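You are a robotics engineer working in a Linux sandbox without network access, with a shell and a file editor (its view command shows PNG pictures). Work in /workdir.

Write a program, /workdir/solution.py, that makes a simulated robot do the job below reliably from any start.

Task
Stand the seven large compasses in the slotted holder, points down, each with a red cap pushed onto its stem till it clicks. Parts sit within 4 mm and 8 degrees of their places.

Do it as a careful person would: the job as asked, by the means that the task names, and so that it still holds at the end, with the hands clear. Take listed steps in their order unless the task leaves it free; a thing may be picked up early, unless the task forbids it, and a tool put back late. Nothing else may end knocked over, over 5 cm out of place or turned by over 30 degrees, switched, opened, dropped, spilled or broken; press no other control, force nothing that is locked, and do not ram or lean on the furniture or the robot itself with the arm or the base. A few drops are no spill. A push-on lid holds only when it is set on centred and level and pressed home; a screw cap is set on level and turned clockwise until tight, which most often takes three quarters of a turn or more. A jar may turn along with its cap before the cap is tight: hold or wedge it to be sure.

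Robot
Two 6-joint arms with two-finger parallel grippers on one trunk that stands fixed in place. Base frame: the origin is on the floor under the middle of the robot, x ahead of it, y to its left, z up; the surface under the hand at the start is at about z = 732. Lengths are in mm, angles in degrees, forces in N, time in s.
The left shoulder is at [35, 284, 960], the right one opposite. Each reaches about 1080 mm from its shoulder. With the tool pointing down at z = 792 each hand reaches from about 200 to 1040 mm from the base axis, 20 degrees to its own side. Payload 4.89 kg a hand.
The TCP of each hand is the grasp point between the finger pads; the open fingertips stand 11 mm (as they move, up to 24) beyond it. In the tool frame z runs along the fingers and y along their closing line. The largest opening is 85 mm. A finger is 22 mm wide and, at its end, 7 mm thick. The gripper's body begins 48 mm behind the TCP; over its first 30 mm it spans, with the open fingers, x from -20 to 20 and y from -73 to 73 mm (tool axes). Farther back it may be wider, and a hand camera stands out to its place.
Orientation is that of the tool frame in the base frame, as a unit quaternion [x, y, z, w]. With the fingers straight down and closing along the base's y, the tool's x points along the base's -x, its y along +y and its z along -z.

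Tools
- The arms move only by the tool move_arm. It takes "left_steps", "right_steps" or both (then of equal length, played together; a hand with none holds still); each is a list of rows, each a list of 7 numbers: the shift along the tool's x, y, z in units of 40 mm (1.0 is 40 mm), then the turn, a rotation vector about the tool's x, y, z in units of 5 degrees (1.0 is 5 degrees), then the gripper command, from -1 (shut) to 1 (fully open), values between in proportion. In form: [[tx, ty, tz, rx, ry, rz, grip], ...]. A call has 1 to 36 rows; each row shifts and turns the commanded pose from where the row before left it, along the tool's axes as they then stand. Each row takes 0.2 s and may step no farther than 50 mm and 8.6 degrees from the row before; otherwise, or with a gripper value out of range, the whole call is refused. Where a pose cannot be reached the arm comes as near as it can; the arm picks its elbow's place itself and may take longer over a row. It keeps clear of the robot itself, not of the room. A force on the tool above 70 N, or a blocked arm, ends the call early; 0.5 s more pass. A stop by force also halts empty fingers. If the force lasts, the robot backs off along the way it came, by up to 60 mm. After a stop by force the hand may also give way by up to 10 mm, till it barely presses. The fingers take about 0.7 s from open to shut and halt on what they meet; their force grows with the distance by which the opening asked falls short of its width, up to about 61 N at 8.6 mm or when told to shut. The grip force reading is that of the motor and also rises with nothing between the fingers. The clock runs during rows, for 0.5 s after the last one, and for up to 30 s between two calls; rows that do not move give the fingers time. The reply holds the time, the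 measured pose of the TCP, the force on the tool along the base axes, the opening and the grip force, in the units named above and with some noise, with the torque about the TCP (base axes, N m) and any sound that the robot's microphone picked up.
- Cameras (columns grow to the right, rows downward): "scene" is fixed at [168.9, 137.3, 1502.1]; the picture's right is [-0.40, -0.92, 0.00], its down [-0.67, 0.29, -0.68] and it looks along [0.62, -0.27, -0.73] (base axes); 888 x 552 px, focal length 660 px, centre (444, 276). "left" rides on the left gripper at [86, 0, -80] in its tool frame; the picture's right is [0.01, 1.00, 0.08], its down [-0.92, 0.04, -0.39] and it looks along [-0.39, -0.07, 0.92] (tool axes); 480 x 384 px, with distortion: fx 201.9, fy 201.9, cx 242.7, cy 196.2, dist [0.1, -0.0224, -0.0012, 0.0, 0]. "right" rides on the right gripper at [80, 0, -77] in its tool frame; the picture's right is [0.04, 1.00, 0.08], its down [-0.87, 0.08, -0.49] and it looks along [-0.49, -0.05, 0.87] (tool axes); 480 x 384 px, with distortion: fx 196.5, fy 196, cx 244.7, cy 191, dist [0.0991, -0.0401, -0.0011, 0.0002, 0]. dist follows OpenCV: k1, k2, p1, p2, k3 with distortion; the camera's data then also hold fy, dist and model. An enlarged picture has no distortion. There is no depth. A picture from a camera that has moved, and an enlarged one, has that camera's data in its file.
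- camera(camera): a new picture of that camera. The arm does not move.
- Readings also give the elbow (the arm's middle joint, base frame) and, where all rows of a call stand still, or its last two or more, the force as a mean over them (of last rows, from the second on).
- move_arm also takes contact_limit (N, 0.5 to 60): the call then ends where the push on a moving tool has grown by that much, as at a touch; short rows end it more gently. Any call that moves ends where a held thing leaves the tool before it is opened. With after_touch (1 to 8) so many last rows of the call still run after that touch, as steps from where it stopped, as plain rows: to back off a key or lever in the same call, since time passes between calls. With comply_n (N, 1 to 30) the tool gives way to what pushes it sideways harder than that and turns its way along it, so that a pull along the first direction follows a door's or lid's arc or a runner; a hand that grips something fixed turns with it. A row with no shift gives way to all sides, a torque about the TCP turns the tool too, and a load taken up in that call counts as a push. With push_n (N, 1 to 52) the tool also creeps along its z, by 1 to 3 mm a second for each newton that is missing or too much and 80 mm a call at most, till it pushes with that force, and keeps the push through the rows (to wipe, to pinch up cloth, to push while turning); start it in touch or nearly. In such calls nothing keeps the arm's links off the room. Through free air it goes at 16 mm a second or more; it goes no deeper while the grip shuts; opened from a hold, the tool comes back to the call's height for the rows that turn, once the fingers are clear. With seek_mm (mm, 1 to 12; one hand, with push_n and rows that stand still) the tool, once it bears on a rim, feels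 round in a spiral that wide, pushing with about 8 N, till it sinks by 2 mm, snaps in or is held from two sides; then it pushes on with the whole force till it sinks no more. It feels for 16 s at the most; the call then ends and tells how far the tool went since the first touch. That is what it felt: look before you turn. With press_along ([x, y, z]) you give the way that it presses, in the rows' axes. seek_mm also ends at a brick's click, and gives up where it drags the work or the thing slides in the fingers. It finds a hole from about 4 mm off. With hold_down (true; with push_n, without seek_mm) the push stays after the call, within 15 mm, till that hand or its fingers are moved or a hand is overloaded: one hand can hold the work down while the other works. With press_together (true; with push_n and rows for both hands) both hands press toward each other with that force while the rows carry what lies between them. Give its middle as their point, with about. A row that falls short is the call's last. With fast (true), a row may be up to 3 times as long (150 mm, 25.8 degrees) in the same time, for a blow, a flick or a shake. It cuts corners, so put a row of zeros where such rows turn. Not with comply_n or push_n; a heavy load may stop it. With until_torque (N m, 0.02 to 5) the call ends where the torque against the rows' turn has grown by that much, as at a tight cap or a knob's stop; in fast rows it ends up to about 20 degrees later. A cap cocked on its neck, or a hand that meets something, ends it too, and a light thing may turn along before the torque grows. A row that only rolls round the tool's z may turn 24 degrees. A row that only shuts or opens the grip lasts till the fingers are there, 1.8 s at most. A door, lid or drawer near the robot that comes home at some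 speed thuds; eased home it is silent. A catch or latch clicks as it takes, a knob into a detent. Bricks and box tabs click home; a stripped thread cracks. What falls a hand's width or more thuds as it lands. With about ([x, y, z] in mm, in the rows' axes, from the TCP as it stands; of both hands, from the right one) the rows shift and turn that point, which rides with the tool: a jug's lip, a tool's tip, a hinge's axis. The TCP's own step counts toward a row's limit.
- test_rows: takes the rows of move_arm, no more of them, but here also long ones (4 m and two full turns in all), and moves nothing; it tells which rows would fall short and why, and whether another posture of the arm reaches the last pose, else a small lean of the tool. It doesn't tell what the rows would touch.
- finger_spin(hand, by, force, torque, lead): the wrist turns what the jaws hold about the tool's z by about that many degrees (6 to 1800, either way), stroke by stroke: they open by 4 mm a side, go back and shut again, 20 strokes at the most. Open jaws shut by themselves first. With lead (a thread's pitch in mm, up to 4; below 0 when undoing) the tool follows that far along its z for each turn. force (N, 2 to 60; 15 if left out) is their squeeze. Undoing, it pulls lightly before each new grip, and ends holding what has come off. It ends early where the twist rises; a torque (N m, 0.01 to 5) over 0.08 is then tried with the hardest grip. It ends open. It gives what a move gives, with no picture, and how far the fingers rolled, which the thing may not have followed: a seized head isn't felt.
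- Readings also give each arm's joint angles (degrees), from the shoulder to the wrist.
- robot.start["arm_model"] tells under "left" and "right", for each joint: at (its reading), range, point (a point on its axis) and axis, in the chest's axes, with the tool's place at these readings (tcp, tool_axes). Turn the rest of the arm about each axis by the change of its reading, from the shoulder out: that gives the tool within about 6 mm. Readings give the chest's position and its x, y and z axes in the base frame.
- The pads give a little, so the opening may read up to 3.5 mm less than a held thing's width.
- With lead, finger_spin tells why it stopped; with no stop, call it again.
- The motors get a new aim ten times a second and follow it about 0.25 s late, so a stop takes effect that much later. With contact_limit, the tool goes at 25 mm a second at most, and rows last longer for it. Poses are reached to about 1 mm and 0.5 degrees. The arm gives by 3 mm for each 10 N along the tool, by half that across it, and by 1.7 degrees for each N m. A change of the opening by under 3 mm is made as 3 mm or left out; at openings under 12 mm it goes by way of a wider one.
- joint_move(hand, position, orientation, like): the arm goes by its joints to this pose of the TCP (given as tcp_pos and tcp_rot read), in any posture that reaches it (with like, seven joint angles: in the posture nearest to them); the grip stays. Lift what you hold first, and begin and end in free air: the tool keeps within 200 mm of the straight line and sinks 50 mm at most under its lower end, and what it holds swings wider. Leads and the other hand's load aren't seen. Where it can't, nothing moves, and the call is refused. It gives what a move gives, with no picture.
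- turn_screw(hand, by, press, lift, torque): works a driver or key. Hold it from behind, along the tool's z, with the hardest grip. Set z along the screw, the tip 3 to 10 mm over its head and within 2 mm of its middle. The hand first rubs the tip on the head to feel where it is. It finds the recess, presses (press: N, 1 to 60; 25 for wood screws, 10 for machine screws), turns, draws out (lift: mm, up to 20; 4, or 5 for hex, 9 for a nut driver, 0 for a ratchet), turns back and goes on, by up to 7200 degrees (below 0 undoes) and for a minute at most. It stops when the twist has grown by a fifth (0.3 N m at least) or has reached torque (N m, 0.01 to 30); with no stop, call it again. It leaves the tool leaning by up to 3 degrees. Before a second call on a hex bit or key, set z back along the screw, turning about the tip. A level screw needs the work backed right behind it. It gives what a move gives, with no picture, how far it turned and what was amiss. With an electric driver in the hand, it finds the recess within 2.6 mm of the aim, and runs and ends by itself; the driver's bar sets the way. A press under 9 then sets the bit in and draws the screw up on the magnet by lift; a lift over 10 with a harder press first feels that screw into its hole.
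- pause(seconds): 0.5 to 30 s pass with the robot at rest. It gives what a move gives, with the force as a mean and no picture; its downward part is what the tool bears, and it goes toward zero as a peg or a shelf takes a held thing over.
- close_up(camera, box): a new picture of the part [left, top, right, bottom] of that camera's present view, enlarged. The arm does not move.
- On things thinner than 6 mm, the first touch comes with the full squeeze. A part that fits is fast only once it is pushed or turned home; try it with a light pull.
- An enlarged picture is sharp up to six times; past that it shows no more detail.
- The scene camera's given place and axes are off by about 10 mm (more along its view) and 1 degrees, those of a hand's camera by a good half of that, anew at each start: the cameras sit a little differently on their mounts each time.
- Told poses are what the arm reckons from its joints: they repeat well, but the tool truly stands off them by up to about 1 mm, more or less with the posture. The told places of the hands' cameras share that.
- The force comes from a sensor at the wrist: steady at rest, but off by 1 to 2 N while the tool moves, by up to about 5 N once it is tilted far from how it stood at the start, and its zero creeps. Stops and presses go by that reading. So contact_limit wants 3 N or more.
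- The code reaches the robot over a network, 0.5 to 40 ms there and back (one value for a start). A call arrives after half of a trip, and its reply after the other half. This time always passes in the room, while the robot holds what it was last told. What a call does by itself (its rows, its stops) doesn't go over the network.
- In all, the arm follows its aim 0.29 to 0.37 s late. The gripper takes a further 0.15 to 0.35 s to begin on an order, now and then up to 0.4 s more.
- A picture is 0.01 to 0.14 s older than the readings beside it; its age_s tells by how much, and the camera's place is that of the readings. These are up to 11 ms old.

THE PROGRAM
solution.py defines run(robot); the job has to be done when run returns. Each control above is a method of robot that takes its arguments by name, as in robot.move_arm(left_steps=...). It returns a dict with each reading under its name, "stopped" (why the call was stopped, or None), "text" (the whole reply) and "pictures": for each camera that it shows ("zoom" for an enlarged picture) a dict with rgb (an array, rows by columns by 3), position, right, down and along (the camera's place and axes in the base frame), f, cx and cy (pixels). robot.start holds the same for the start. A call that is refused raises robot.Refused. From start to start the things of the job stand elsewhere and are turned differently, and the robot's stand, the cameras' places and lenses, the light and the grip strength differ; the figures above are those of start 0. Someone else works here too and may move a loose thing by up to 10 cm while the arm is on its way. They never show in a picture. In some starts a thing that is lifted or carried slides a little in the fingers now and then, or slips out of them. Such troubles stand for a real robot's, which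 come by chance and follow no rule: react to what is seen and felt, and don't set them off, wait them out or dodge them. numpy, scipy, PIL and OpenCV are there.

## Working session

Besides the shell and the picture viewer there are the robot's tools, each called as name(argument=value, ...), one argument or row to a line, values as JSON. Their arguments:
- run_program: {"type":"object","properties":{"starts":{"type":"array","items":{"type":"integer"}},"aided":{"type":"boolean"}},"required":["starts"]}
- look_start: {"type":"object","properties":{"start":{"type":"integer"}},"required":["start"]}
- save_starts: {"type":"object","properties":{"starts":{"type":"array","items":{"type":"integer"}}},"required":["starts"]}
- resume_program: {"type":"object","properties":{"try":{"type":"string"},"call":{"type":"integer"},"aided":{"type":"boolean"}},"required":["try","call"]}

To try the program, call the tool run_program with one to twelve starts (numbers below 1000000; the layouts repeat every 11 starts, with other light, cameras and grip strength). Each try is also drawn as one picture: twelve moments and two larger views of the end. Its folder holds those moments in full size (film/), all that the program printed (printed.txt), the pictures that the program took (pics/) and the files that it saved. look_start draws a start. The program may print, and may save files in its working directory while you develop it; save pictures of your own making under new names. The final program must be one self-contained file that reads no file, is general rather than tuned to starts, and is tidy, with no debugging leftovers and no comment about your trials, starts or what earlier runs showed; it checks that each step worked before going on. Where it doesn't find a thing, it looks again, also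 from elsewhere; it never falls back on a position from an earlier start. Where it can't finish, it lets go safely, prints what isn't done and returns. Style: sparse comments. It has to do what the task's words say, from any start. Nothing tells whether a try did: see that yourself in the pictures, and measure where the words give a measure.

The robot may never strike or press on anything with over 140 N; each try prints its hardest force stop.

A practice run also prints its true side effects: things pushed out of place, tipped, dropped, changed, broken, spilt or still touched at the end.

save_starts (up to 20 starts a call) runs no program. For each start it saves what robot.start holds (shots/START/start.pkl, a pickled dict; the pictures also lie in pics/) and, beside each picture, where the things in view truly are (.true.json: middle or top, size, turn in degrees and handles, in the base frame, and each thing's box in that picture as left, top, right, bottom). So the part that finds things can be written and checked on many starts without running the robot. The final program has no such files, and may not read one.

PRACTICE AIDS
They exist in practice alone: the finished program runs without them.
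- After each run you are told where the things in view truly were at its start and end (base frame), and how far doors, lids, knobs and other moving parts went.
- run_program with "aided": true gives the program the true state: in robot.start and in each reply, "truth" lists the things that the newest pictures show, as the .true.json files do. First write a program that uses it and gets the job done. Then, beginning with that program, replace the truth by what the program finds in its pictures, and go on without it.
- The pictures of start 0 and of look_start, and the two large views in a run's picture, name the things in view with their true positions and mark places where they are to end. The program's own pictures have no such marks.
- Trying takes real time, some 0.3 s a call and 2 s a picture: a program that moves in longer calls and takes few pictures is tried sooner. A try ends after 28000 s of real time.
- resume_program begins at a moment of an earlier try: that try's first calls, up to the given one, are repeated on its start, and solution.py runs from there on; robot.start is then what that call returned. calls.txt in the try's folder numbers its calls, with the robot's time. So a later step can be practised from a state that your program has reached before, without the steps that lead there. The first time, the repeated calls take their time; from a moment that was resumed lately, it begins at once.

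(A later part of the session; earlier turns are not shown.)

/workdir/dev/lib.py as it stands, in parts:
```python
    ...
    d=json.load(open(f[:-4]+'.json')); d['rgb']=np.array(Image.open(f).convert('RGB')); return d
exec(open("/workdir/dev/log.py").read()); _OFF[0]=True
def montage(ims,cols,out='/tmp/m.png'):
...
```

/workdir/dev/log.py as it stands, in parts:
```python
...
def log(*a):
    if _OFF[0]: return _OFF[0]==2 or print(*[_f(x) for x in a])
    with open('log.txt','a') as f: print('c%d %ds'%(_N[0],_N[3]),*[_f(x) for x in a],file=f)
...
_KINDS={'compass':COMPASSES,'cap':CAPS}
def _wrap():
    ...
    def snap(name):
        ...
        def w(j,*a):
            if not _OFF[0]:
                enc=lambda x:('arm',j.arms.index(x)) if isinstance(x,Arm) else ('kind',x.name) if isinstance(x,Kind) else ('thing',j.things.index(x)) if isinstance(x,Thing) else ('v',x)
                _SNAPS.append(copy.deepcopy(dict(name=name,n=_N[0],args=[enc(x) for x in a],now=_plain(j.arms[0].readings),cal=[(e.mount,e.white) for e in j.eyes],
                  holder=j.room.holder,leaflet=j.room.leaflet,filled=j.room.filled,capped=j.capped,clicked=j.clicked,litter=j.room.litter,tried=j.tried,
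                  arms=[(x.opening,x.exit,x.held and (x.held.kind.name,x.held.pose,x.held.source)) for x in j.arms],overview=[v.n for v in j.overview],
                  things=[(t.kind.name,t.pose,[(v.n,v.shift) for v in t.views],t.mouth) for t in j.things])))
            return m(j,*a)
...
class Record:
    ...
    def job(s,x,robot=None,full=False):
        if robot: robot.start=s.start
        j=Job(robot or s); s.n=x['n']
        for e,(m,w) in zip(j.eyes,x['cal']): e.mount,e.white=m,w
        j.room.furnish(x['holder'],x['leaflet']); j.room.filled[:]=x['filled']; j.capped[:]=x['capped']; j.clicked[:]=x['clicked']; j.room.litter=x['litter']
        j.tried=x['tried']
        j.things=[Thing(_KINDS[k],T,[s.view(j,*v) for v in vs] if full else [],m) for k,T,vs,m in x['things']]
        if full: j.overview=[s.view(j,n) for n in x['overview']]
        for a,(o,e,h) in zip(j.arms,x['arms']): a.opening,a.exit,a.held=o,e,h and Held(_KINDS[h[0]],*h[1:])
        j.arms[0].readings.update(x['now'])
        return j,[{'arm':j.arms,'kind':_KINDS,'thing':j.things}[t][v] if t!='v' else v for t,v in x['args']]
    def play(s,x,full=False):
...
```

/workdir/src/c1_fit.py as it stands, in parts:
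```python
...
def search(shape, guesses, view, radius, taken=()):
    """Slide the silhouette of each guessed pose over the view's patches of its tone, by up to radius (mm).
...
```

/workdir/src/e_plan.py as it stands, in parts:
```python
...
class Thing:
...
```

```bash
cd /workdir && python - <<'E'
s=open('dev/log.py').read()
s=s.replace("('thing',j.things.index(x)) if isinstance(x,Thing) else ('v',x)","(('thing',j.things.index(x)) if x in j.things else ('free',(x.kind.name,x.pose))) if isinstance(x,Thing) else ('v',x)")
s=s.replace("[t][v] if t!='v' else v for t,v in x['args']]","[t][v] if t not in('v','free') else v if t=='v' else Thing(_KINDS[v[0]],v[1]) for t,v in x['args']]")
open('dev/log.py','w').write(s)
E
grep -n "inspect\|SETB\|square" runs/032_start30/log.txt | tail -50 | cut -c1-200; tail -20 runs/032_start29/log.txt | cut -c1-200
```

```text
319:c644 1027s   inspect 6 [s r l] [0.74 0.91 0.77] [0.45 0.79 0.51] [-0.53 1.37 -0.69 -0.97 -0.73 1.71] true 0.03
321:c651 1047s   inspect 0 [s r] [0.73 0.92] [0.39 0.92] [0.24 -0.15 -0.37 -1.01 0.28 -0.25] true -0.97
323:c653 1047s   inspect 1 [s r] [0.73 0.94] [0.55 0.94] [-1.64 0.30 -0.66 -1.92 -0.56 6.02] true -0.97
325:c655 1047s   inspect 2 [s r] [0.71 0.91] [0.49 0.88] [-1.07 -0.28 -0.70 -2.01 -0.92 7.73] true 1.03
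327:c657 1047s   inspect 3 [s r] [0.73 0.90] [0.45 0.85] [-1.45 0.72 -0.43 -1.31 -1.01 0.94] true 0.03
329:c661 1052s   inspect 4 [s r l] [0.72 0.92 0.94] [0.33 0.86 0.89] [-0.62 0.54 -0.56 0.57 -0.30 2.54] true 0.03
331:c664 1052s   inspect 5 [s r l] [0.74 0.92 0.95] [0.38 0.69 0.97] [-0.51 2.21 0.34 -0.67 -0.67 2.66] true 1.03
333:c667 1052s   inspect 6 [s r l] [0.73 0.89 0.93] [0.36 0.61 0.93] [0.05 1.38 -0.38 -0.74 -1.06 2.16] true 0.03
335:c671 1064s SETBACK a compass can't be reached to turn it square [run square_up]
336:c678 1073s   inspect 0 [s r] [0.74 0.92] [0.54 0.90] [-0.27 -1.29 -1.38 -1.33 0.94 6.97] true -0.97
338:c680 1073s   inspect 1 [s r] [0.73 0.93] [0.55 0.94] [-1.96 -0.09 -1.15 -1.80 -0.55 6.87] true -0.97
340:c682 1073s   inspect 2 [s r] [0.70 0.91] [0.53 0.91] [-1.34 -0.45 -0.94 -1.85 -0.97 8.51] true 1.03
342:c684 1073s   inspect 3 [s r] [0.73 0.90] [0.42 0.82] [-1.68 0.64 -0.70 -1.31 -1.12 0.87] true 0.03
344:c688 1078s   inspect 4 [s r l] [0.72 0.92 0.94] [0.35 0.82 0.89] [-0.67 0.37 -0.76 0.49 -0.25 3.00] true 0.03
346:c691 1078s   inspect 5 [s r l] [0.74 0.92 0.95] [0.38 0.70 0.98] [-0.53 1.94 0.12 -0.58 -0.67 2.73] true 1.03
348:c694 1078s   inspect 6 [s r l] [0.73 0.89 0.93] [0.37 0.65 0.93] [-0.04 1.41 -0.43 -0.80 -1.05 2.11] true 0.03
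350:c702 1104s square 0 right 11.60 [0.80 0.40 0.80]
351:c704 1109s SETBACK a compass can't be reached to turn it square [run square_up]
352:c711 1123s   inspect 0 [s r] [0.74 0.93] [0.46 0.94] [0.33 0.89 -0.41 -0.85 0.38 0.61] true -0.97
354:c713 1123s   inspect 1 [s r] [0.73 0.93] [0.45 0.97] [-0.98 1.10 -0.04 -1.44 -0.21 1.60] true -0.97
356:c715 1123s   inspect 2 [s r] [0.70 0.91] [0.53 0.92] [-0.99 -0.26 -0.59 -1.92 -0.93 8.44] true 1.03
358:c717 1123s   inspect 3 [s r] [0.73 0.90] [0.42 0.86] [-1.28 0.59 -0.70 -1.29 -1.09 0.11] true 0.03
360:c721 1128s   inspect 4 [s r l] [0.72 0.92 0.94] [0.34 0.90 0.92] [-0.57 1.06 -0.30 0.25 -0.07 2.17] true 0.03
362:c724 1128s   inspect 5 [s r l] [0.74 0.92 0.95] [0.38 0.67 0.98] [-0.51 2.33 0.39 -0.73 -0.62 2.50] true 1.03
364:c727 1128s   inspect 6 [s r l] [0.73 0.89 0.93] [0.37 0.63 0.93] [0.06 1.53 -0.24 -0.74 -0.96 2.11] true 0.03
366:c731 1140s SETBACK a compass can't be reached to turn it square [run square_up]
367:c738 1149s   inspect 0 [s r] [0.74 0.93] [0.54 0.89] [-0.14 -0.26 -1.38 -1.18 1.00 7.06] true -0.97
369:c740 1149s   inspect 1 [s r] [0.73 0.93] [0.47 0.96] [-1.09 1.03 -0.25 -1.41 -0.11 1.21] true -0.97
371:c742 1149s   inspect 2 [s r] [0.70 0.91] [0.52 0.91] [-1.16 -0.33 -0.80 -1.94 -0.94 8.52] true 1.03
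373:c744 1149s   inspect 3 [s r] [0.73 0.90] [0.44 0.85] [-1.52 0.59 -0.63 -1.20 -0.98 1.06] true 0.03
375:c748 1154s   inspect 4 [s r l] [0.72 0.92 0.94] [0.33 0.93 0.90] [-0.50 0.71 -0.40 0.50 -0.11 2.39] true 0.03
377:c751 1154s   inspect 5 [s r l] [0.74 0.92 0.95] [0.37 0.69 0.98] [-0.33 2.06 0.30 -0.58 -0.57 2.57] true 1.03
379:c754 1154s   inspect 6 [s r l] [0.73 0.89 0.93] [0.35 0.66 0.95] [0.15 1.34 -0.43 -0.69 -0.95 2.25] true 0.03
381:c762 1180s square 0 right 11.60 [1.40 0.50 1.10]
382:c764 1185s SETBACK a compass can't be reached to turn it square [run square_up]
383:c771 1199s   inspect 0 [s r] [0.72 0.93] [0.55 0.89] [0.20 0.85 -1.06 -1.87 1.02 6.62] true 0.03
385:c773 1199s   inspect 1 [s r] [0.73 0.93] [0.46 0.96] [-0.95 1.17 0.08 -1.39 -0.16 1.65] true -0.97
387:c775 1199s   inspect 2 [s r] [0.70 0.92] [0.54 0.91] [-0.89 -0.18 -0.59 -1.93 -0.88 8.48] true 1.03
389:c777 1199s   inspect 3 [s r] [0.73 0.90] [0.44 0.85] [-1.32 0.78 -0.37 -1.20 -1.00 1.10] true 0.03
391:c781 1204s   inspect 4 [s r l] [0.72 0.92 0.94] [0.33 0.91 0.92] [-0.49 1.10 -0.24 0.29 -0.09 1.92] true 0.03
393:c784 1204s   inspect 5 [s r l] [0.74 0.92 0.95] [0.39 0.71 0.96] [-0.43 2.29 0.38 -0.74 -0.53 2.57] true 1.03
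395:c787 1204s   inspect 6 [s r l] [0.73 0.89 0.93] [0.37 0.61 0.95] [0.03 1.62 -0.29 -0.81 -1.00 2.10] true 0.03
397:c791 1216s SETBACK a compass can't be reached to turn it square [run square_up]
398:c798 1225s   inspect 0 [s r] [0.72 0.93] [0.56 0.84] [0.08 0.70 -1.30 -1.91 1.06 6.58] true 0.03
400:c800 1225s   inspect 1 [s r] [0.73 0.94] [0.45 0.96] [-0.81 1.06 -0.24 -1.34 -0.06 1.08] true -0.97
402:c802 1225s   inspect 2 [s r] [0.70 0.92] [0.50 0.92] [-0.96 -0.15 -0.71 -2.01 -0.94 8.23] true 1.03
404:c804 1225s   inspect 3 [s r] [0.73 0.90] [0.44 0.83] [-1.29 0.68 -0.78 -1.38 -1.13 0.32] true 0.03
406:c808 1230s   inspect 4 [s r l] [0.72 0.92 0.94] [0.34 0.90 0.93] [-0.51 1.29 -0.12 0.29 -0.19 2.57] true 0.03
408:c811 1230s   inspect 5 [s r l] [0.74 0.92 0.95] [0.37 0.70 0.97] [-0.34 2.18 0.35 -0.46 -0.68 2.65] true 1.03
410:c814 1230s   inspect 6 [s r l] [0.73 0.89 0.93] [0.37 0.62 0.95] [0.10 1.63 -0.16 -0.68 -1.03 2.06] true 0.03
       [   5.3,   -2.3, -145.5],
       [   5. ,   -2.6, -145.5],
       [   5.3,    2.3, -145.5],
       [   5. ,    2.6, -145.5]]))], balls=array([[   0.  ,    0.  ,  -30.  ,   11.  ],
       [   0.  ,    0.  ,  -42.  ,   11.  ],
       [   0.  ,    0.  ,  -54.  ,   11.  ],
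       [   0.  ,    0.  ,  -70.  ,    6.  ],
       [   0.  ,    0.  ,  -79.88,    6.  ],
       [   0.  ,    0.  ,  -89.75,    6.  ],
       [   0.  ,    0.  ,  -99.62,    6.  ],
       [   0.  ,    0.  , -109.5 ,    6.  ],
       [   0.  ,    0.  , -119.38,    6.  ],
       [   0.  ,    0.  , -129.25,    6.  ],
       [   0.  ,    0.  , -139.12,    6.  ],
       [   0.  ,    0.  , -149.  ,    6.  ]]), top=0.0, width=4.5, hover=106.0, rest=0.0, sag=3.0, fitting=[(12, -36, None), (12, -27, None), (12, -18, None), (12, -9, None), (12, 0, None), (12, 9, No
       [   0.06,    1.  ,   -0.  , -360.69],
       [  -0.  ,    0.  ,    1.  ,  901.54],
       [   0.  ,    0.  ,    0.  ,    1.  ]]), views=[], mouth=0.0) is not in list

c140 230s real 293
```

```bash
cd /workdir && cat src/a_base.py | sed -n 1,184p
```

```text
"""Stand seven compasses in the slotted holder and push a red cap onto each stem."""
import copy
import dataclasses
import functools
import itertools

import cv2
import numpy as np
from scipy import ndimage
from scipy.optimize import least_squares
from scipy.spatial.distance import cdist
from scipy.spatial.transform import Rotation

EX, EY, UP = np.eye(3)
COUNT = 7
OPEN = 85.0
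TABLE_GUESS = 732.0
WORK_X, WORK_Y = (230, 1230), (-660, 660)
LEVEL = {"red": 5.0, "blue": 20.0}
AREA = {"red": (50, 330), "blue": (250, 1150)}
PITCH, HOLDER_HEIGHT = 45.0, 106.5
STEM_RADIUS, HEAD_LENGTH, COMPASS_LENGTH = 2.25, 61.0, 155.0
CAP_RADIUS, CAP_LENGTH = 4.5, 21.0
LEAFLET_WIDTH, LEAFLET_LEAN = 390.0, 30.0
BOARD_HEIGHT, PEG_HEIGHT, LITTER_HEIGHT, UNSEEN_HEIGHT = 6.0, 11.0, 28.0, 300.0
# Where a hand's camera goes for an overview, on its own side: place, point looked at, turn of the picture.
TOUR = (((500, 200, 460), (680, 100), 0), ((750, 150, 450), (850, 50), 0), ((820, 300, 430), (750, 50), -100),
        ((380, 20, 430), (750, 100), 20))
STEM_PLAY = np.array([12.0, 8.2, 0.0])  # how far a stem sways along its slot and across it
HOOK_TILT, HOOK_FORCE, HOOK_REACH = 14.0, 9.0, 15.0
PRESS_FORCE = 60.0
PATIENCE = 4
TRAVEL_GAP = 18.0
JOINT_REACH = np.array([15, 14, 9, 5, 4.5, 2.5])  # mm that the hand moves for a degree of each joint


# ---------------------------------------------------------------- geometry

def norm(v):
    return np.linalg.norm(v, axis=-1)


def unit(v):
    v = np.asarray(v, float)
    return v / np.maximum(norm(v), 1e-12)[..., None]


def flat(v):
    return np.asarray(v, float) * [1, 1, 0]


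def heading(degrees, rise=0.0):
    a, e = np.radians([degrees, rise])
    return np.array([np.cos(a) * np.cos(e), np.sin(a) * np.cos(e), np.sin(e)])


def angle(a, b):
    return np.degrees(np.arccos(np.clip(np.sum(unit(a) * unit(b), -1), -1, 1)))


def pose(R=np.eye(3), p=(0, 0, 0)):
    T = np.eye(4)
    T[:3, :3], T[:3, 3] = R, p
    return T


def frame(p, z, x):
    """The pose at p with that z axis and its x axis as near to x as it can be."""
    z = unit(z)
    x = unit(x - z * (z @ x))
    return pose(np.column_stack([x, np.cross(z, x), z]), p)


def inv(T):
    return pose(T[:3, :3].T, -T[:3, :3].T @ T[:3, 3])


def apply(T, points):
    return np.asarray(points, float) @ T[:3, :3].T + T[:3, 3]


def turn(axis, degrees):
    return pose(cv2.Rodrigues(np.radians(degrees) * np.asarray(axis, float))[0])


def twist(v):
    """The pose of a shift v[:3] (mm) and a rotation vector v[3:6] (degrees)."""
    return pose(cv2.Rodrigues(np.radians(np.asarray(v[3:6], float)))[0], v[:3])


def untwist(T):
    return np.r_[T[:3, 3], Rotation.from_matrix(T[:3, :3]).as_rotvec(degrees=True)]


def moved(T, shift):
    return pose(T[:3, :3], T[:3, 3] + shift)


def straight(A, B, mm, degrees):
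    """Poses on the straight way from A (left out) to B."""
    v = untwist(inv(A) @ B)
    n = max(1, int(np.ceil(max(norm(v[:3]) / mm, norm(v[3:]) / degrees))))
    return [A @ twist(v * (i + 1) / n) for i in range(n)]


def through(poses, mm, degrees):
    return [T for A, B in zip(poses, poses[1:]) for T in straight(A, B, mm, degrees)]


# ---------------------------------------------------------------- kinematics

class Chain:
    """Closed-form kinematics of one arm; the left one is the right one's mirror image."""

    def __init__(self, model, chest):
        p, axes = np.array(model["point"]), np.array(model["axis"])
        self.base = p[0] + chest
        self.mirror = np.array([1, np.sign(axes[0][2]), 1])
        self.shoulder = norm(p[1] - p[0])
        self.upper = norm(np.cross(p[3] - p[1], axes[1]))
        self.fore = norm(np.cross(p[4] - p[3], axes[1]))
        self.side = abs((p[5] - p[0]) @ axes[1])
        self.link = abs((p[6] - p[5]) @ axes[5])
        self.tool = abs((model["tcp"] - p[5]) @ axes[6])
        self.limits = np.delete(np.array(model["range"]), 2, 0) + [6, -6]
        self.limits[[2, 4], 0] = 14, 15

    def _parts(self, q):
        q = np.radians(q)
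        r = np.array([np.cos(q[0]), np.sin(q[0]), 0])
        n = np.array([-r[1], r[0], 0])
        elbow = self.upper * (UP * np.cos(q[1]) + r * np.sin(q[1]))
        wrist = elbow + self.fore * (UP * np.cos(q[1] + q[2]) + r * np.sin(q[1] + q[2]))
        phi = q[1] + q[2] - q[3]
        w = r * np.cos(phi) - UP * np.sin(phi)
        t = -UP * np.cos(phi) - r * np.sin(phi)
        z = t * np.sin(q[4]) + n * np.cos(q[4])
        y = n * np.sin(q[4]) - t * np.cos(q[4])
        return n, elbow, wrist, w, y * np.sin(q[5]) - w * np.cos(q[5]), z

    def forward(self, q):
        n, _, wrist, w, x, z = self._parts(q)
        p = wrist + self.side * n + self.link * w + self.tool * z
        return frame(self.base + p * self.mirror, z * self.mirror, x * self.mirror)

    def solve(self, T):
        """Joint angles for the tool pose T with elbow and wrist bent as at the start, or None."""
        x, z = T[:3, 0] * self.mirror, T[:3, 2] * self.mirror
        centre = (T[:3, 3] - self.base) * self.mirror - self.tool * z
        reach = np.hypot(centre[0], centre[1])
        if reach < 2 * self.side:
            return None
        pan = np.arctan2(centre[1], centre[0]) - np.arcsin(self.side / reach)
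        r = np.array([np.cos(pan), np.sin(pan), 0])
        n = np.array([-r[1], r[0], 0])
        bend = np.arccos(min(1.0, max(-1.0, n @ z)))
        phi = np.arctan2(-z @ r, -z[2])
        w = r * np.cos(phi) - UP * np.sin(phi)
        wrist = centre - self.link * w
        a, b = wrist @ r, wrist[2]
        cosine = (a * a + b * b - self.upper ** 2 - self.fore ** 2) / (2 * self.upper * self.fore)
        if abs(cosine) >= 1:
            return None
        elbow = np.arccos(cosine)
        lift = np.arctan2(a, b) - np.arctan2(self.fore * np.sin(elbow), self.upper + self.fore * cosine)
        y = n * np.sin(bend) + (UP * np.cos(phi) + r * np.sin(phi)) * np.cos(bend)
        q = np.degrees([pan, lift, elbow, lift + elbow - phi, bend, np.arctan2(x @ y, -x @ w)])
        return q if self.slack(q) >= 0 else None

    def slack(self, q):
        bend = np.interp(q[5] % 180, (8, 24, 90, 122), (161, 144, 145, 161))  # bent farther, the flange meets the wrist
        return min((q - self.limits[:, 0]).min(), (self.limits[:, 1] - q).min(), bend - q[4])

    def balls(self, q):
        """Spheres (x, y, z, radius) that cover the arm up to the gripper."""
        n, elbow, wrist, w, _, z = self._parts(q)
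        second = wrist + self.side * n
        centre = second + self.link * w
        links = [(self.shoulder * n, elbow + self.shoulder * n, 62, 9),
                 (elbow + self.shoulder * n, elbow, 64, 3), (elbow + 7 * n, wrist + 7 * n, 48, 11),
                 (wrist - 15 * n, second, 47, 5), (second - 25 * w, centre, 47, 4),
                 (centre - 25 * z, centre + 90 * z, 45, 4)]
        return np.vstack([np.c_[self.base + np.linspace(a, b, k) * self.mirror, np.full(k, radius)]
                          for a, b, radius, k in links])
```

```bash
cd /workdir && cat src/c1_fit.py; ls runs/032_start30/k065*.jpg; python -c "
from PIL import Image
import numpy as np
Image.fromarray(np.vstack([np.array(Image.open('runs/032_start30/k%04d.jpg'%n)) for n in (655,657)])).save('/tmp/a.png')"
```

```text
# ---------------------------------------------------------------- shapes and their poses in pictures

def circle(z, radius, n=24):
    a = np.arange(n) * 2 * np.pi / n
    return np.c_[radius * np.cos(a), radius * np.sin(a), np.full(n, z)]


def section(z, a, b, cut=0.0, x=0.0):
    """The corners of a rectangle of half sides a and b with bevelled edges."""
    return np.array([(x + i * u, j * v, z) for i in (-1, 1) for j in (-1, 1) for u, v in ((a, b - cut), (a - cut, b))])


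def part(tone, *sections):
    return tone, np.vstack(sections)


# A shape is a list of convex parts. A compass has its origin at the top of the stem and its points
# toward -z; a cap has its origin in the middle and its mouth toward -z.
HEAD = [part("blue", circle(0, STEM_RADIUS), circle(-18, STEM_RADIUS)),
        part("blue", circle(-18, STEM_RADIUS), section(-22, 5, 4.2, 2.2)),
        part("blue", section(-22, 5, 4.2, 2.2), section(-26, 8.7, 5.4, 2.2), section(-30, 10.6, 5.8, 2),
             section(-41, 11, 5.8, 1.4), section(-60, 10, 5.8, 1), section(-HEAD_LENGTH, 9, 5, 1))]
LEGS = [part("metal", section(-HEAD_LENGTH, 3.55, 2.3, 0.3, side * 4.25), section(-133, 2.2, 2.2, 0.3, side * 2.9))
        for side in (-1, 1)] + [part("metal", section(-133, 5.3, 2.6, 0.3), section(-145.5, 5.3, 2.6, 0.3))]
CAP = [part("red", *(circle(end * (CAP_LENGTH / 2 - down), CAP_RADIUS - inward)
                     for end in (-1, 1) for down, inward in ((0.15, 0.55), (0.65, 0.05))))]
SLOT_X = (np.arange(COUNT) - (COUNT - 1) / 2) * PITCH
SLOTS = [part("dark", section(0, 9, 3.6, x=x)) for x in SLOT_X]


class Boxes:
    """Boxes, each given as a pose and its low and high corners."""

    def __init__(self, boxes):
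        self.R = np.reshape([T[:3, :3] for T, _, _ in boxes], (-1, 3, 3))
        self.middle = np.reshape([apply(T, np.add(lo, hi) / 2) for T, lo, hi in boxes], (-1, 1, 3))
        self.half = np.reshape([np.abs(np.subtract(hi, lo)) / 2 for _, lo, hi in boxes], (-1, 1, 3))

    def distance(self, balls):
        """The gap between each box and the nearest of the spheres."""
        d = np.abs((balls[:, :3] - self.middle) @ self.R) - self.half
        return (norm(np.maximum(d, 0)) + np.minimum(d.max(-1), 0) - balls[:, 3]).min(1)

    def hide(self, eye, points):
        a, b = (eye - self.middle) @ self.R, (points - self.middle) @ self.R
        d = np.where(np.abs(b - a) < 1e-9, 1e-9, b - a)
        t0, t1 = (-self.half - a) / d, (self.half - a) / d
        enter, leave = np.minimum(t0, t1).max(-1), np.maximum(t0, t1).min(-1)
        return np.any((enter < leave) & (enter < 1) & (leave > 0), 0)


def hull(pixels):
    return cv2.convexHull(np.float32(pixels), returnPoints=False).ravel()


def outline(shape, T, view):
    """Visible points of the shape's outline (in its own frame), their outward normals in the picture, their tones."""
    points, normals, owners, polygons = [], [], [], []
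    for k, (_, corners) in enumerate(shape):
        uv = view.project(apply(T, corners))
        ring = hull(uv)
        ring = np.r_[ring, ring[0]]
        side = np.diff(uv[ring], axis=0)
        out = unit(side)[:, ::-1] * [1, -1]
        run = np.r_[0, np.cumsum(norm(side))]
        at = np.linspace(0, run[-1], int(np.clip(run[-1] / 3, 4, 200)), endpoint=False)
        points.append(np.column_stack([np.interp(at, run, c) for c in corners[ring].T]))
        normals.append(out[np.minimum(np.searchsorted(run, at, "right"), len(out)) - 1])
        owners.append(np.full(len(at), k))
        polygons.append((out, np.sum(out * uv[ring[:-1]], 1)))
    points, normals, owners = np.vstack(points), np.vstack(normals), np.concatenate(owners)
    world = apply(T, points)
    uv = view.project(world)
    keep = view.sees(world, 5) & ~view.hidden(world)
    for k, (out, limit) in enumerate(polygons):
        keep &= (owners == k) | (((uv + 2 * normals) @ out.T - limit).max(1) > 0)
    return points[keep], normals[keep], np.array([tone for tone, _ in shape])[owners[keep]]


def edge_profiles(view, uv, normals, tones, reach):
    """Along each normal, at whole pixels from -reach to reach: the colour's slope, and whether the tones suit."""
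    grid = uv[:, None] + np.arange(-reach - 3, reach + 4)[:, None] * normals[:, None]
    aside = normals[:, None, ::-1] * [1.2, -1.2]
    colour = sum(sample(view.colour, grid + k * aside) for k in (-1, 0, 1)) / 3
    slope = norm(colour[:, 4:-2] - colour[:, 2:-4])
    suits = np.ones(slope.shape)
    for tone in set(tones) - {"metal"}:
        rows = tones == tone
        t = sample(view.tones["light" if tone == "dark" else tone], grid[rows])
        inner, outer = t[:, :-6], t[:, 6:]
        if tone == "dark":
            suits[rows] = np.clip((t[:, 5:-1] - t[:, 1:-5]) / 0.15, 0, 1)
        else:
            suits[rows] = np.clip(inner / 0.05 - 1, 0, 1) * np.clip((0.7 * inner - outer) / 0.07, 0, 1)
    return slope, suits


def edge_planes(shape, T, view, reach):
    """Outline points with an edge within reach (mm), the normals of those edges' planes of sight, and how many sought."""
    points, normals, tones = outline(shape, T, view)
    if not len(points):
        return points, points, 0
    uv = view.project(apply(T, points))
    n = int(np.clip(reach * view.scale(apply(T, points.mean(0))), 2, 60)) + 1
    slope, suits = edge_profiles(view, uv, normals, tones, n)
    before, here, after = slope[:, :-2], slope[:, 1:-1], slope[:, 2:]
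    steps = np.arange(1 - n, n)
    score = (here >= before) * (here > after) * here / (here + 25) * suits[:, 1:-1]
    best = np.arange(len(uv)), (score * np.exp(-0.7 * (steps / n) ** 2)).argmax(1)
    offset = steps[best[1]] + 0.5 * (after - before)[best] / np.maximum((2 * here - before - after)[best], 1e-6)
    found = score[best] > 0.14
    uv, normals = (uv + offset[:, None] * normals)[found], normals[found]
    return points[found], unit(np.cross(view.rays(uv), view.rays(uv + normals[:, ::-1] * [1, -1]))), len(found)


def fit(shape, T, views, spread, reach=2.5):
    """Draw the pose T onto the edges in the views, each of which may shift by about its slack.

    spread is how far the pose may be off (mm and degrees, in its own axes). Gives the pose and,
    for each view, the share of the outline that lies on an edge (nan if too little of it shows).
    """
    first, size = T, 6 + 3 * len(views)
    stiffness = 1 / np.r_[spread, np.repeat([v.slack for v in views], 3)] ** 2
    start = np.ravel([v.shift for v in views])
    for step in (1, 0.7, 0.4, 0.2, 0.1):
        edges = [edge_planes(shape, T, view, reach * step) for view in views]
        for _ in range(4):
            A = np.diag(stiffness)
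            b = -stiffness * np.r_[untwist(inv(first) @ T), np.ravel([v.shift for v in views]) - start]
            shares = []
            for k, (view, (points, planes, sought)) in enumerate(zip(views, edges)):
                world = apply(T, points)
                miss = np.sum(planes * (world - view.eye), 1)
                grain = np.maximum(0.8 / view.scale(world), 0.12)
                weight = 1 / (2 * grain) ** 2 / (1 + (miss / np.maximum(1.5 * grain, reach * step / 2)) ** 2) ** 2
                J = np.zeros((len(points), size))
                J[:, :3] = planes @ T[:3, :3]
                J[:, 3:6] = np.radians(np.cross(points, J[:, :3]))
                J[:, 6 + 3 * k:9 + 3 * k] = -planes
                A += J.T @ (J * weight[:, None])
                b -= J.T @ (miss * weight)
                shares.append(np.sum(np.abs(miss) < 2.5 * grain) / sought if sought >= 12 else np.nan)
            x = np.linalg.solve(A, b)
            T = T @ twist(x[:6])
            for view, shift in zip(views, x[6:].reshape(-1, 3)):
                view.shift = view.shift + shift
    return T, np.array(shares)


def silhouette(shape, T, view, shrink, size, origin=(0, 0)):
    mask = np.zeros(size, np.uint8)
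    for _, corners in shape:
        uv = (view.project(apply(T, corners)) + 0.5) * shrink - 0.5 - origin
        cv2.fillConvexPoly(mask, np.int32(np.clip(uv[hull(uv)], -4000, 4000) * 16), 1, shift=4)
    return mask


def search(shape, guesses, view, radius, taken=()):
    """Slide the silhouette of each guessed pose over the view's patches of its tone, by up to radius (mm).

    Gives for each guess how well it covers them (1 at best, 0.5 if it is hidden) and the pixel at which its middle then lies.
    """
    tone, corners = shape[0][0], np.vstack([c for _, c in shape])
    middle = shape[-1][1].mean(0)
    scale = view.scale(apply(guesses[0], middle))
    shrink = min(1.0, 2.5 / scale)
    image = np.clip((view.tones[tone] - 0.07) / 0.08, 0, 1)
    image = cv2.resize(image, None, fx=shrink, fy=shrink, interpolation=cv2.INTER_AREA)
    for T in taken:
        image[silhouette(shape, T, view, shrink, image.shape) > 0] = 0
    n = int(radius * scale * shrink) + 1
    outlines = np.array([view.project(apply(T, corners)) for T in guesses]) * shrink
    cells = np.moveaxis(np.mgrid[:image.shape[0]:2, :image.shape[1]:2][::-1], 0, -1) + 1.0
    near = np.all((cells > outlines.min((0, 1)) - n - 6) & (cells < outlines.max((0, 1)) + n + 6), -1)
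    shown = np.ones(near.shape, np.float32)
    shown[near] = ~view.hidden(view.eye + view.rays(cells[near] / shrink - 0.5) * norm(apply(guesses[0], middle) - view.eye))
    shown = np.kron(shown, np.ones((2, 2), np.float32))[:image.shape[0], :image.shape[1]]
    image = np.dstack([image - 0.5, image]) * shown[..., None]
    scores, pixels = [], []
    for T, uv in zip(guesses, outlines):
        origin = np.floor(uv.min(0)) - 6
        width, height = np.int32(np.minimum(uv.max(0) - origin + 7, 400))
        inside = silhouette(shape, T, view, shrink, (height, width), origin)
        rim = cv2.dilate(inside, np.ones((9, 9), np.uint8)) - inside
        window = cv2.warpAffine(image, np.c_[np.eye(2), n - origin], (width + 2 * n, height + 2 * n))
        match = cv2.matchTemplate(window, np.float32(np.dstack([inside, -0.6 * rim]) / max(inside.sum(), 1)), cv2.TM_CCORR)
        _, score, _, at = cv2.minMaxLoc(match + 0.5 - 0.02 * np.hypot(*np.mgrid[-n:n + 1, -n:n + 1]) / n)
        scores.append(score)
        pixels.append(view.project(apply(T, middle)) + (np.array(at) - n) / shrink)
    return np.array(scores), np.array(pixels)


def locate(shape, guesses, views, radius, spread, taken=(), doubts=0.0):
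    """The guess that covers the patches best in all views, moved to where their lines of sight meet."""
    results = [search(shape, guesses, view, radius, taken) for view in views]
    best = np.argmax(sum(scores for scores, _ in results) - doubts)
    middle = apply(guesses[best], shape[-1][1].mean(0))
    A, b = np.diag(1 / np.square(spread)), np.zeros(3)
    for view, (scores, pixels) in zip(views, results):
        ray = view.rays(pixels[best])
        across = (np.eye(3) - np.outer(ray, ray)) * np.clip(8 * (scores[best] - 0.5), 0, 1)
        A, b = A + across, b + across @ (view.eye - middle)
    return moved(guesses[best], np.linalg.solve(A, b)), np.array([scores[best] for scores, _ in results])


def anchor(shape, T, view, radius):
    """Shift the view so that the shape at T lies on its patch; tells if there is one."""
    (score,), (pixel,) = search(shape, [T], view, radius)
    ray, to = view.rays(pixel), apply(T, shape[-1][1].mean(0)) - view.eye
    view.shift = view.shift + to - ray * (ray @ to)
    return score > 0.5


def uncertainty(lines):
    """How loosely lines of sight, each as long as its view is sharp, fix a point in the level plane."""
    return np.trace(np.linalg.inv(sum(np.eye(3) * (r @ r) - np.outer(r, r) for r in lines) + 1e-4 * np.eye(3))[:2, :2])


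def swing_legs(T, views):
    """Tilt a compass about its head to where its legs lie on the most edges."""
    pivot = pose(p=[0, 0, -40])
    tilts = np.array([(a, b, 0) for a in np.arange(-2.5, 2.6, 0.1) for b in np.arange(-2.5, 2.6, 0.1)])
    score = -0.01 * norm(tilts) ** 2
    for view in views:
        points, normals, tones = outline(LEGS, T, view)
        if len(points) >= 12:
            uv = view.project(apply(T, points))
            slope, _ = edge_profiles(view, uv, normals, tones, 40)
            rate = [np.sum((view.project(apply(T @ pivot @ turn(axis, 1) @ inv(pivot), points)) - uv) * normals, 1)
                    for axis in (EX, EY)]
            at = np.int32(np.clip(np.round(tilts[:, :2] @ rate) + 40, 0, 80))
            score += (slope / (slope + 15))[np.arange(len(uv)), at].mean(1)
    return T @ pivot @ turn(tilts[score.argmax()], 1) @ inv(pivot)


def fit_compass(T, views, spread, reach=2.5):
    T, shares = fit(HEAD, T, views, spread, reach)
    if not np.any(shares > 0.4):
        return T, shares
    return fit(HEAD + LEGS, swing_legs(T, views), views, spread, 0.7)


def rim_offset(T, view):
    """How far along its x axis the view shows a cap's rim off the pose T: the middle between the rim's two edges."""
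    step = 0.05
    x = np.arange(-170, 171) * step
    grid = np.stack(np.broadcast_arrays(x, 0, np.arange(0.8, 2.6, 0.2)[:, None] - CAP_LENGTH / 2), -1)
    red = np.minimum(sample(view.tones["red"], view.project(apply(T, grid))).mean(0), 0.3)
    slope = ndimage.gaussian_filter1d(red, 3, order=1)
    score = (slope[:, None] - slope) * np.exp(-((x - x[:, None] - 2 * CAP_RADIUS) / 2) ** 2)
    return x[list(np.unravel_index(score.argmax(), score.shape))].mean()


def mouth_evidence(T, view):
    """Which end of a cap the view faces (-1: the one taken for the mouth), how squarely, and how dark a hole it shows."""
    facing = unit(view.eye - T[:3, 3]) @ T[:3, 2]
    end = np.sign(facing)
    rings = apply(T, [circle(end * CAP_LENGTH / 2, r) for r in (1.0, 3.4)])
    if not view.sees(rings, 2).all() or view.hidden(rings[1]).any():
        return end, 0.0, 0.0
    shifts = np.array(list(itertools.product(np.linspace(-1.2, 1.2, 9), repeat=2))) * view.scale(T[:3, 3])
    light = np.log(sample(view.colour[..., 0], view.project(rings) + shifts[:, None, None]) + 10)
    return end, abs(facing), np.max(np.percentile(light[:, 1], 12, axis=1) - light[:, 0].mean(1))
runs/032_start30/k0651.jpg
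runs/032_start30/k0653.jpg
runs/032_start30/k0655.jpg
runs/032_start30/k0657.jpg
```

View /tmp/a.png

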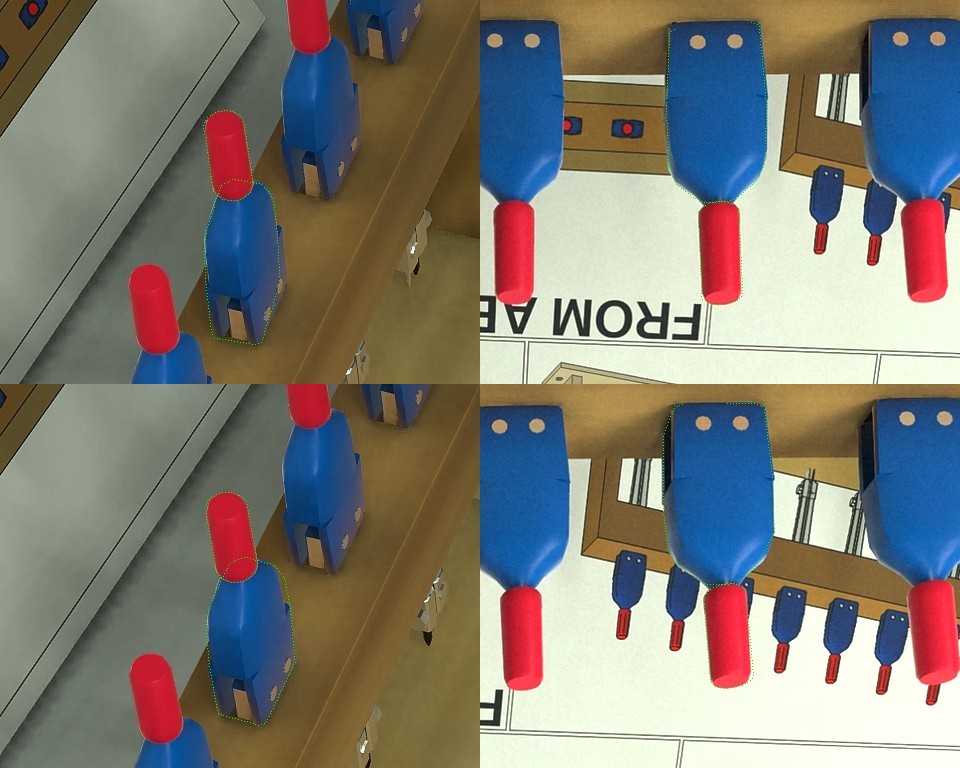

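```bash
cd /workdir && cat > dev/yawstat.py <<'E'
import re,glob,sys,numpy as np
for d in sorted(sum([glob.glob(f'/workdir/runs/{r}_*') for r in sys.argv[1:]],[])):
    rows=[]
    for l in open(d+'/log.txt'):
        m=re.search(r'^c(\d+).*inspect (\d) \[([a-z ]*)\].* (-?[\d.]+)\] true (-?[\d.]+)',l)
        if m: rows.append((int(m[1]),int(m[2]),m[3],float(m[4]),float(m[5])))
    if rows: print(d[-12:],'last', ' '.join('%.0f/%.0f'%(r[3],r[4]) for r in rows[-7:]),' | max true %.0f'%max(abs(r[4]) for r in rows))
E
python dev/yawstat.py 028 029 030 031 032; cat src/b_view.py | sed -n 1,135p
```

```text
/030_start13 last -0/-0 -0/-0 -1/-4 -1/-0 0/-0 -1/-1 3/-0  | max true 6
/030_start15 last 4/5 1/1 1/-0 -3/-2 1/1 1/2 3/1  | max true 5
/030_start17 last -0/2 1/-3  | max true 3
/030_start18 last 3/4 3/3 3/-1 -2/-1 -2/-1 -2/-2 0/-2  | max true 25
/030_start19 last 0/-0 -1/-2 2/1 1/-0 2/1 1/-0 2/1  | max true 3
/030_start20 last 1/-0 -2/-1 2/-0 -0/1 1/-0 0/2 -4/-0  | max true 5
/030_start21 last 0/-0 0/-0 1/-0 -0/1 1/1 -1/-1 3/-0  | max true 7
/031_start14 last 1/2 0/-0 3/1 -1/-1 -0/1 -0/-1 2/-0  | max true 4
/031_start15 last 0/-0 1/2 2/-0 -0/1 -0/-0 0/-0 2/-0  | max true 5
/031_start17 last 0/-1 0/0 0/-1 -0/-1 2/0 -0/-1 2/0  | max true 5
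/031_start18 last 2/2 1/-0 3/1 -1/-0 1/1 -2/-0 2/1  | max true 3
/031_start22 last 1/1 4/1 -0/-0 1/-0 1/2 2/-0 -0/1  | max true 12
/031_start27 last -0/-1 -2/-1 4/0 -3/-3 -1/0 -0/0 3/0  | max true 7
/032_start22 last 1/-0 0/-0 3/-1 -4/1 1/-0 1/-0 3/-0  | max true 5
/032_start23 last 1/-0 -0/-1 2/-0 -0/-0 1/-0 1/-0 3/-0  | max true 11
/032_start24 last -0/1 -1/-1 2/-1 -2/-0 0/1 -0/-0 3/1  | max true 6
/032_start25 last -1/-1 0/1 3/-2 -2/-1 -2/-1 1/-1 1/-2  | max true 18
/032_start26 last 1/1 -2/-1 2/0 -2/-2 1/-1 1/-1 1/-1  | max true 2
/032_start29 last 5/7  | max true 7
/032_start30 last 7/0 1/-1 8/1 0/0 3/0 3/1 2/0  | max true 4
/032_start31 last 0/-0 -2/-1 2/-0 -2/-1 1/1 -0/-1 1/-0  | max true 5


# ---------------------------------------------------------------- pictures

class Camera:
    """What is learnt about a camera: the error of its told pose, and its colour cast."""

    def __init__(self, name):
        self.name, self.mount, self.white = name, np.eye(4), np.ones(3)


class View:
    def __init__(self, camera, picture):
        self.camera = camera
        self.shift, self.slack = np.zeros(3), 0.7
        self.screens = []
        self.rgb = np.asarray(picture["rgb"], np.uint8)
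        self.size = np.array(self.rgb.shape[1::-1])
        u, _, vt = np.linalg.svd(np.column_stack([picture[k] for k in ("right", "down", "along")]))
        self.told = pose(u @ vt, picture["position"])
        self.f = np.array([picture["f"], picture.get("fy", picture["f"])], float)
        self.centre = np.array([picture["cx"], picture["cy"]]) - 0.5
        self.dist = np.array(picture.get("dist", np.zeros(5)), float)

    @property
    def pose(self):
        return moved(self.told @ self.camera.mount, self.shift)

    @property
    def eye(self):
        return self.pose[:3, 3]

    def project(self, points, T=None):
        p = apply(inv(self.pose if T is None else T), points)
        xy = p[..., :2] / np.maximum(p[..., 2:], 1e-3)
        if self.dist.any():
            k1, k2, p1, p2, k3 = self.dist
            x, y = xy[..., 0], xy[..., 1]
            r2 = np.minimum(x * x + y * y, 3.0)
            gain = 1 + r2 * (k1 + r2 * (k2 + r2 * k3))
            xy = np.stack([x * gain + 2 * p1 * x * y + p2 * (r2 + 2 * x * x),
                           y * gain + p1 * (r2 + 2 * y * y) + 2 * p2 * x * y], -1)
        return xy * self.f + self.centre

    def rays(self, pixels):
        pixels = np.asarray(pixels, float)
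        p = np.ones(pixels.shape[:-1] + (3,))
        p[..., :2] = (pixels - self.centre) / self.f
        for _ in range(12 if self.dist.any() else 0):
            p[..., :2] += 0.8 * (pixels - self.project(p, np.eye(4))) / self.f
        return unit(p @ self.pose[:3, :3].T)

    def on_level(self, pixels, z):
        d = self.rays(pixels)
        return self.eye + d * (z - self.eye[2]) / np.minimum(d[..., 2:], -1e-3)

    def sees(self, points, border=0):
        uv = self.project(points)
        return np.all((uv >= border) & (uv <= self.size - 1 - border), -1)

    def hidden(self, points):
        return np.any([np.zeros(len(points), bool)] + [screen(self.eye, points) for screen in self.screens], 0)

    def scale(self, point):
        """Pixels per millimetre at that point."""
        return self.f[0] / np.maximum(apply(inv(self.pose), point)[..., 2], 1.0)

    @property
    @functools.lru_cache(4)
    def colour(self):
        return cv2.GaussianBlur((self.rgb / self.camera.white).astype(np.float32), (0, 0), 0.6)

    @property
    @functools.lru_cache(4)
    def tones(self):
        r, g, b = np.moveaxis(self.colour, -1, 0)
        total = r + g + b + 30
        return {"red": np.minimum(r - g, r - 2 * g + b) / total,
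                "blue": np.minimum(b - r, 2.5 * (b - g)) / total,
                "wood": np.minimum(r - b, 3 * (g - b)) / total,
                "light": np.log(total)}

    def blobs(self, tone):
        """Patches of that tone, each as an array of its pixels."""
        image = self.tones[tone]
        low, high = {"red": (0.12, 0.2), "blue": (0.09, 0.14)}[tone]
        labels, _ = ndimage.label(image > low)
        found = []
        for i, box in enumerate(ndimage.find_objects(labels)):
            mask = labels[box] == i + 1
            if mask.sum() >= 6 and image[box][mask].max() > high:
                mask &= image[box] > 0.4 * np.percentile(image[box][mask], 85)
                rows, columns = np.nonzero(ndimage.binary_fill_holes(mask))
                found.append(np.c_[columns + box[1].start, rows + box[0].start])
        return found

    def area(self, pixels, z):
        """The size in square millimetres of a patch that lies at height z."""
        middle = pixels.mean(0)
        ray = self.rays([middle, middle + [1, 0], middle + [0, 1]])
        return len(pixels) * norm(np.cross(ray[1] - ray[0], ray[2] - ray[0])) * norm(self.on_level(middle, z) - self.eye) ** 2

    def spots(self, tone, z):
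        """Middles of the whole patches that have the size of a cap (red) or a compass head (blue) at height z."""
        least, most = AREA[tone]
        whole = [p for p in self.blobs(tone) if p.min() > 0 and np.all(p.max(0) < self.size - 1)]
        return np.reshape([p.mean(0) for p in whole if self.rays(p.mean(0))[2] < -0.4 and least < self.area(p, z) < most], (-1, 2))

    def mask(self, tone, z):
        """The patches of that tone, but for those too large to be a few caps or heads."""
        mask = np.zeros(self.rgb.shape[:2], np.float32)
        for pixels in self.blobs(tone):
            mask[pixels[:, 1], pixels[:, 0]] = self.area(pixels, z) < 5 * AREA[tone][1]
        return mask


def sample(image, pixels):
    pixels = np.asarray(pixels, np.float32)
    grid = pixels.reshape(len(pixels), -1, 2)
    values = cv2.remap(image, grid, None, cv2.INTER_LINEAR, borderMode=cv2.BORDER_REPLICATE)
    return values.reshape(pixels.shape[:-1] + image.shape[2:])


def level_grid(z, step):
    x, y = np.meshgrid(np.arange(*WORK_X, step), np.arange(*WORK_Y, step), indexing="ij")
    return np.stack([x, y, np.full(x.shape, z)], -1)


def in_work_area(p):
    return WORK_X[0] < p[0] < WORK_X[1] and WORK_Y[0] < p[1] < WORK_Y[1]


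def balance(camera, views, table):
    """Take the table's colour as grey."""
    grid = level_grid(table, 15).reshape(-1, 3)
```

```bash
cd /workdir && cat src/c2_room.py | sed -n 60,145p; cat src/d_arm.py | sed -n 1,75p; grep -h "inspect" runs/032_start25/log.txt runs/032_start23/log.txt runs/031_start22/log.txt | awk '{v=$NF; if (v>8||v<-8) print}' | cut -c1-160
```

```text
        self.filled = np.zeros(COUNT, bool)

    def furnish(self, holder, leaflet):
        self.holder, self.table, self.litter = holder, holder[2, 3] - HOLDER_HEIGHT, LITTER_HEIGHT
        wood = [(holder, (-170, -16, -26), (170, 16, -0.5))]
        wood += [(holder, (s * 152, -16, -HOLDER_HEIGHT), (s * 170, 16, -20)) for s in (-1, 1)]
        wall = (holder, (-500, -900, -200), (500, -280, 900))
        self.scenery = Boxes(wood + [leaflet])
        self.solid = Boxes(wood + [leaflet, wall])
        self.pegs = Boxes([(holder, (x - 11, -6, 0), (x + 11, 6, HEAD_LENGTH + 5)) for x in SLOT_X])

    def seat(self, slot):
        """The pose of a compass that stands in this slot."""
        return self.holder @ pose(p=[SLOT_X[slot], 0, HEAD_LENGTH])

    def standing(self, target):
        """The compasses that stand in the holder, but for one at the target."""
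        seats = [self.seat(slot) for slot in np.flatnonzero(self.filled)]
        return Boxes([(seat, *box) for seat in seats if norm((seat[:3, 3] - target) * [1, 1, 0.2]) > 20
                      for box in (((-11, -6, -HEAD_LENGTH), (11, 6, -22)), ((-6, -6, -22), (6, 6, 8)),
                                  ((-6, -3, -145), (6, 3, -85)))])

    def screens(self, target):
        return [self.scenery.hide, self.standing(target).hide]

    def gaps(self, arm, q, opening, load=None, low=False):
        """The gap between the arm and the room, and those to the places of the standing compasses.

        With low, the fingers and their knuckles may go down among the things on the table.
        """
        T = arm.chain.forward(q)
        links = arm.chain.balls(q)
        fingers, body = (place_balls(T, balls) for balls in hand_balls(opening))
        if load is not None:
            fingers = np.vstack([fingers, place_balls(T, load)])
        whole = np.vstack([links + [0, 0, 0, 8], body, fingers])
        high = whole[:-len(fingers)] if low else whole
        high = high + np.outer(low * (norm(high[:, :3] - T[:3, 3]) < 55), [0, 0, 12, 0])
        gap = min((high[:, 2] - high[:, 3])[12:].min() - self.table - self.litter, (body[:, 0] - body[:, 3]).min() - 170,
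                  ball_gap(whole[len(links):], links[:22]) - 8, *self.solid.distance(whole[3:]))
        return gap, self.pegs.distance(whole)

    def gap(self, arm, q, opening, load=None, low=False):
        gap, pegs = self.gaps(arm, q, opening, load, low)
        return min([gap, *pegs[self.filled[:len(pegs)]]])

    def route(self, arm, goal, other):
        """Joint waypoints to the pose goal, clear of the room and of the spheres other; None if there are none."""
        start, end = arm.joints, arm.chain.solve(goal)
        if end is None:
            return None

        def gap(q):
            return min(self.gap(arm, q, arm.span, arm.load), ball_gap(arm.balls(q), other) - 25)

        spare = gap(start), gap(end)
        if spare[1] < -1:
            return None

        def clear(a, b):
            line = np.linspace(a, b, int(np.abs((b - a) * JOINT_REACH).sum() / 12) + 2)[1:]
            for q in (*line[::-5], *line):
                near = [g - 1.5 + np.abs((q - e) * JOINT_REACH).max() / 8 for g, e in zip(spare, (start, end))]
                if gap(q) < min(TRAVEL_GAP, *near):
                    return False
            return True

        def raised(T, shift):
            return arm.chain.solve(moved(T, shift))

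        here = arm.pose
        ways = [[]]
        for height in (40, 90, 160, 250):
            for back in (0, 0.4):
                a, b = (raised(T, height * (UP - back * unit(flat(T[:3, 3] - arm.chain.base)))) for T in (here, goal))
                ways += [[a], [b], [a, b], [a, arm.home_joints, b]]
        random = np.random.default_rng(0)
        ways += [[(start + end) / 2 + random.normal(0, [12, 15, 20, 30, 25, 30]) - [0, 12, 0, 0, 0, 0]] for _ in range(60)]
        ways = [[start, *way, end] for way in ways if all(q is not None and arm.chain.slack(q) >= 0 for q in way)]
        for way in sorted(ways, key=lambda way: norm(np.diff(way, axis=0) * JOINT_REACH).sum()):
            if all(clear(a, b) for a, b in zip(way, way[1:])):
                return way
        return None


# ---------------------------------------------------------------- the robot

class Eye(Camera):
    """A camera that takes pictures; arm is the arm it rides on, if any."""

    def __init__(self, robot, name, arm=None):
        super().__init__(name)
        self.robot, self.arm = robot, arm
        self.first = View(self, robot.start["pictures"][name])
        self.bracket = inv(arm.pose) @ self.first.told if arm else None

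    def preview(self, tool=None):
        """The view's geometry, now or with the tool at that pose."""
        view = copy.copy(self.first)
        if self.arm:
            view.told = (self.arm.pose if tool is None else tool) @ self.bracket
        return view

    def _view(self, picture):
        view = View(self, picture)
        view.tool = view.told @ inv(self.bracket) if self.arm else None
        return view

    def wide(self):
        return self._view(self.robot.camera(camera=self.name)["pictures"][self.name])

    def zoom(self, points, margin=4.0):
        """An enlarged picture that holds these points and that many millimetres around them."""
        view = self.preview()
        points = np.reshape(points, (-1, 3))
        uv = view.project(points)
        extent = np.ptp(uv, axis=0) + 2 * margin * view.scale(points).max()
        half = view.size * np.clip((extent / view.size).max(), 1 / 6, 1) / 2
        middle = np.clip((uv.min(0) + uv.max(0)) / 2, half, view.size - half)
        box = [int(round(v)) for v in (*(middle - half), *(middle + half))]
        return self._view(self.robot.close_up(camera=self.name, box=box)["pictures"]["zoom"])


class Arm:
    def __init__(self, robot, name, readings):
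        self.robot, self.name, self.readings = robot, name, readings
        self.chain = Chain(robot.start["arm_model"][name], robot.start["chest position"])
        self.eye = Eye(robot, name, self)
        self.opening, self.held, self.exit = OPEN, None, []
        self.parks = [frame([x, out * self.chain.base[1], TABLE_GUESS + z], -UP, -EX)
                      for x, out, z in ((430, 0.72, 390), (380, 1.6, 420), (600, 0.9, 520), (330, 1.1, 600))]
        self.home = self.parks[0]
        self.home_joints = self.chain.solve(self.home)

    def _read(self, key):
        return np.array(self.readings[f"{self.name}_{key}"], float)

    @property
    def pose(self):
        return pose(Rotation.from_quat(self._read("tcp_rot")).as_matrix(), self._read("tcp_pos"))

    @property
    def joints(self):
        return np.delete(self._read("joint angles"), 2)

    @property
    def width(self):
        return float(self._read("grip_width"))

    @property
    def force(self):
        return self._read("wrist_force")

    @property
    def span(self):
        return round(max(self.width, 0))

    @property
c159 259s   inspect 5 [r] [0.00] [0.02] [-1.43 0.04 0.05 0.03 0.92 0.38] true -8.53
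c160 259s   inspect 6 [r] [0.07] [0.01] [0.71 0.71 -1.08 0.31 -0.37 -0.15] true -17.53
c186 280s   inspect 6 [r l] [0.02 0.00] [0.00 0.00] [0.00 0.00 0.00 0.00 0.00 0.00] true -11.06
c104 165s   inspect 5 [r] [0.09] [0.01] [-1.21 -0.31 0.62 -0.19 0.69 -0.08] true -12.03
```

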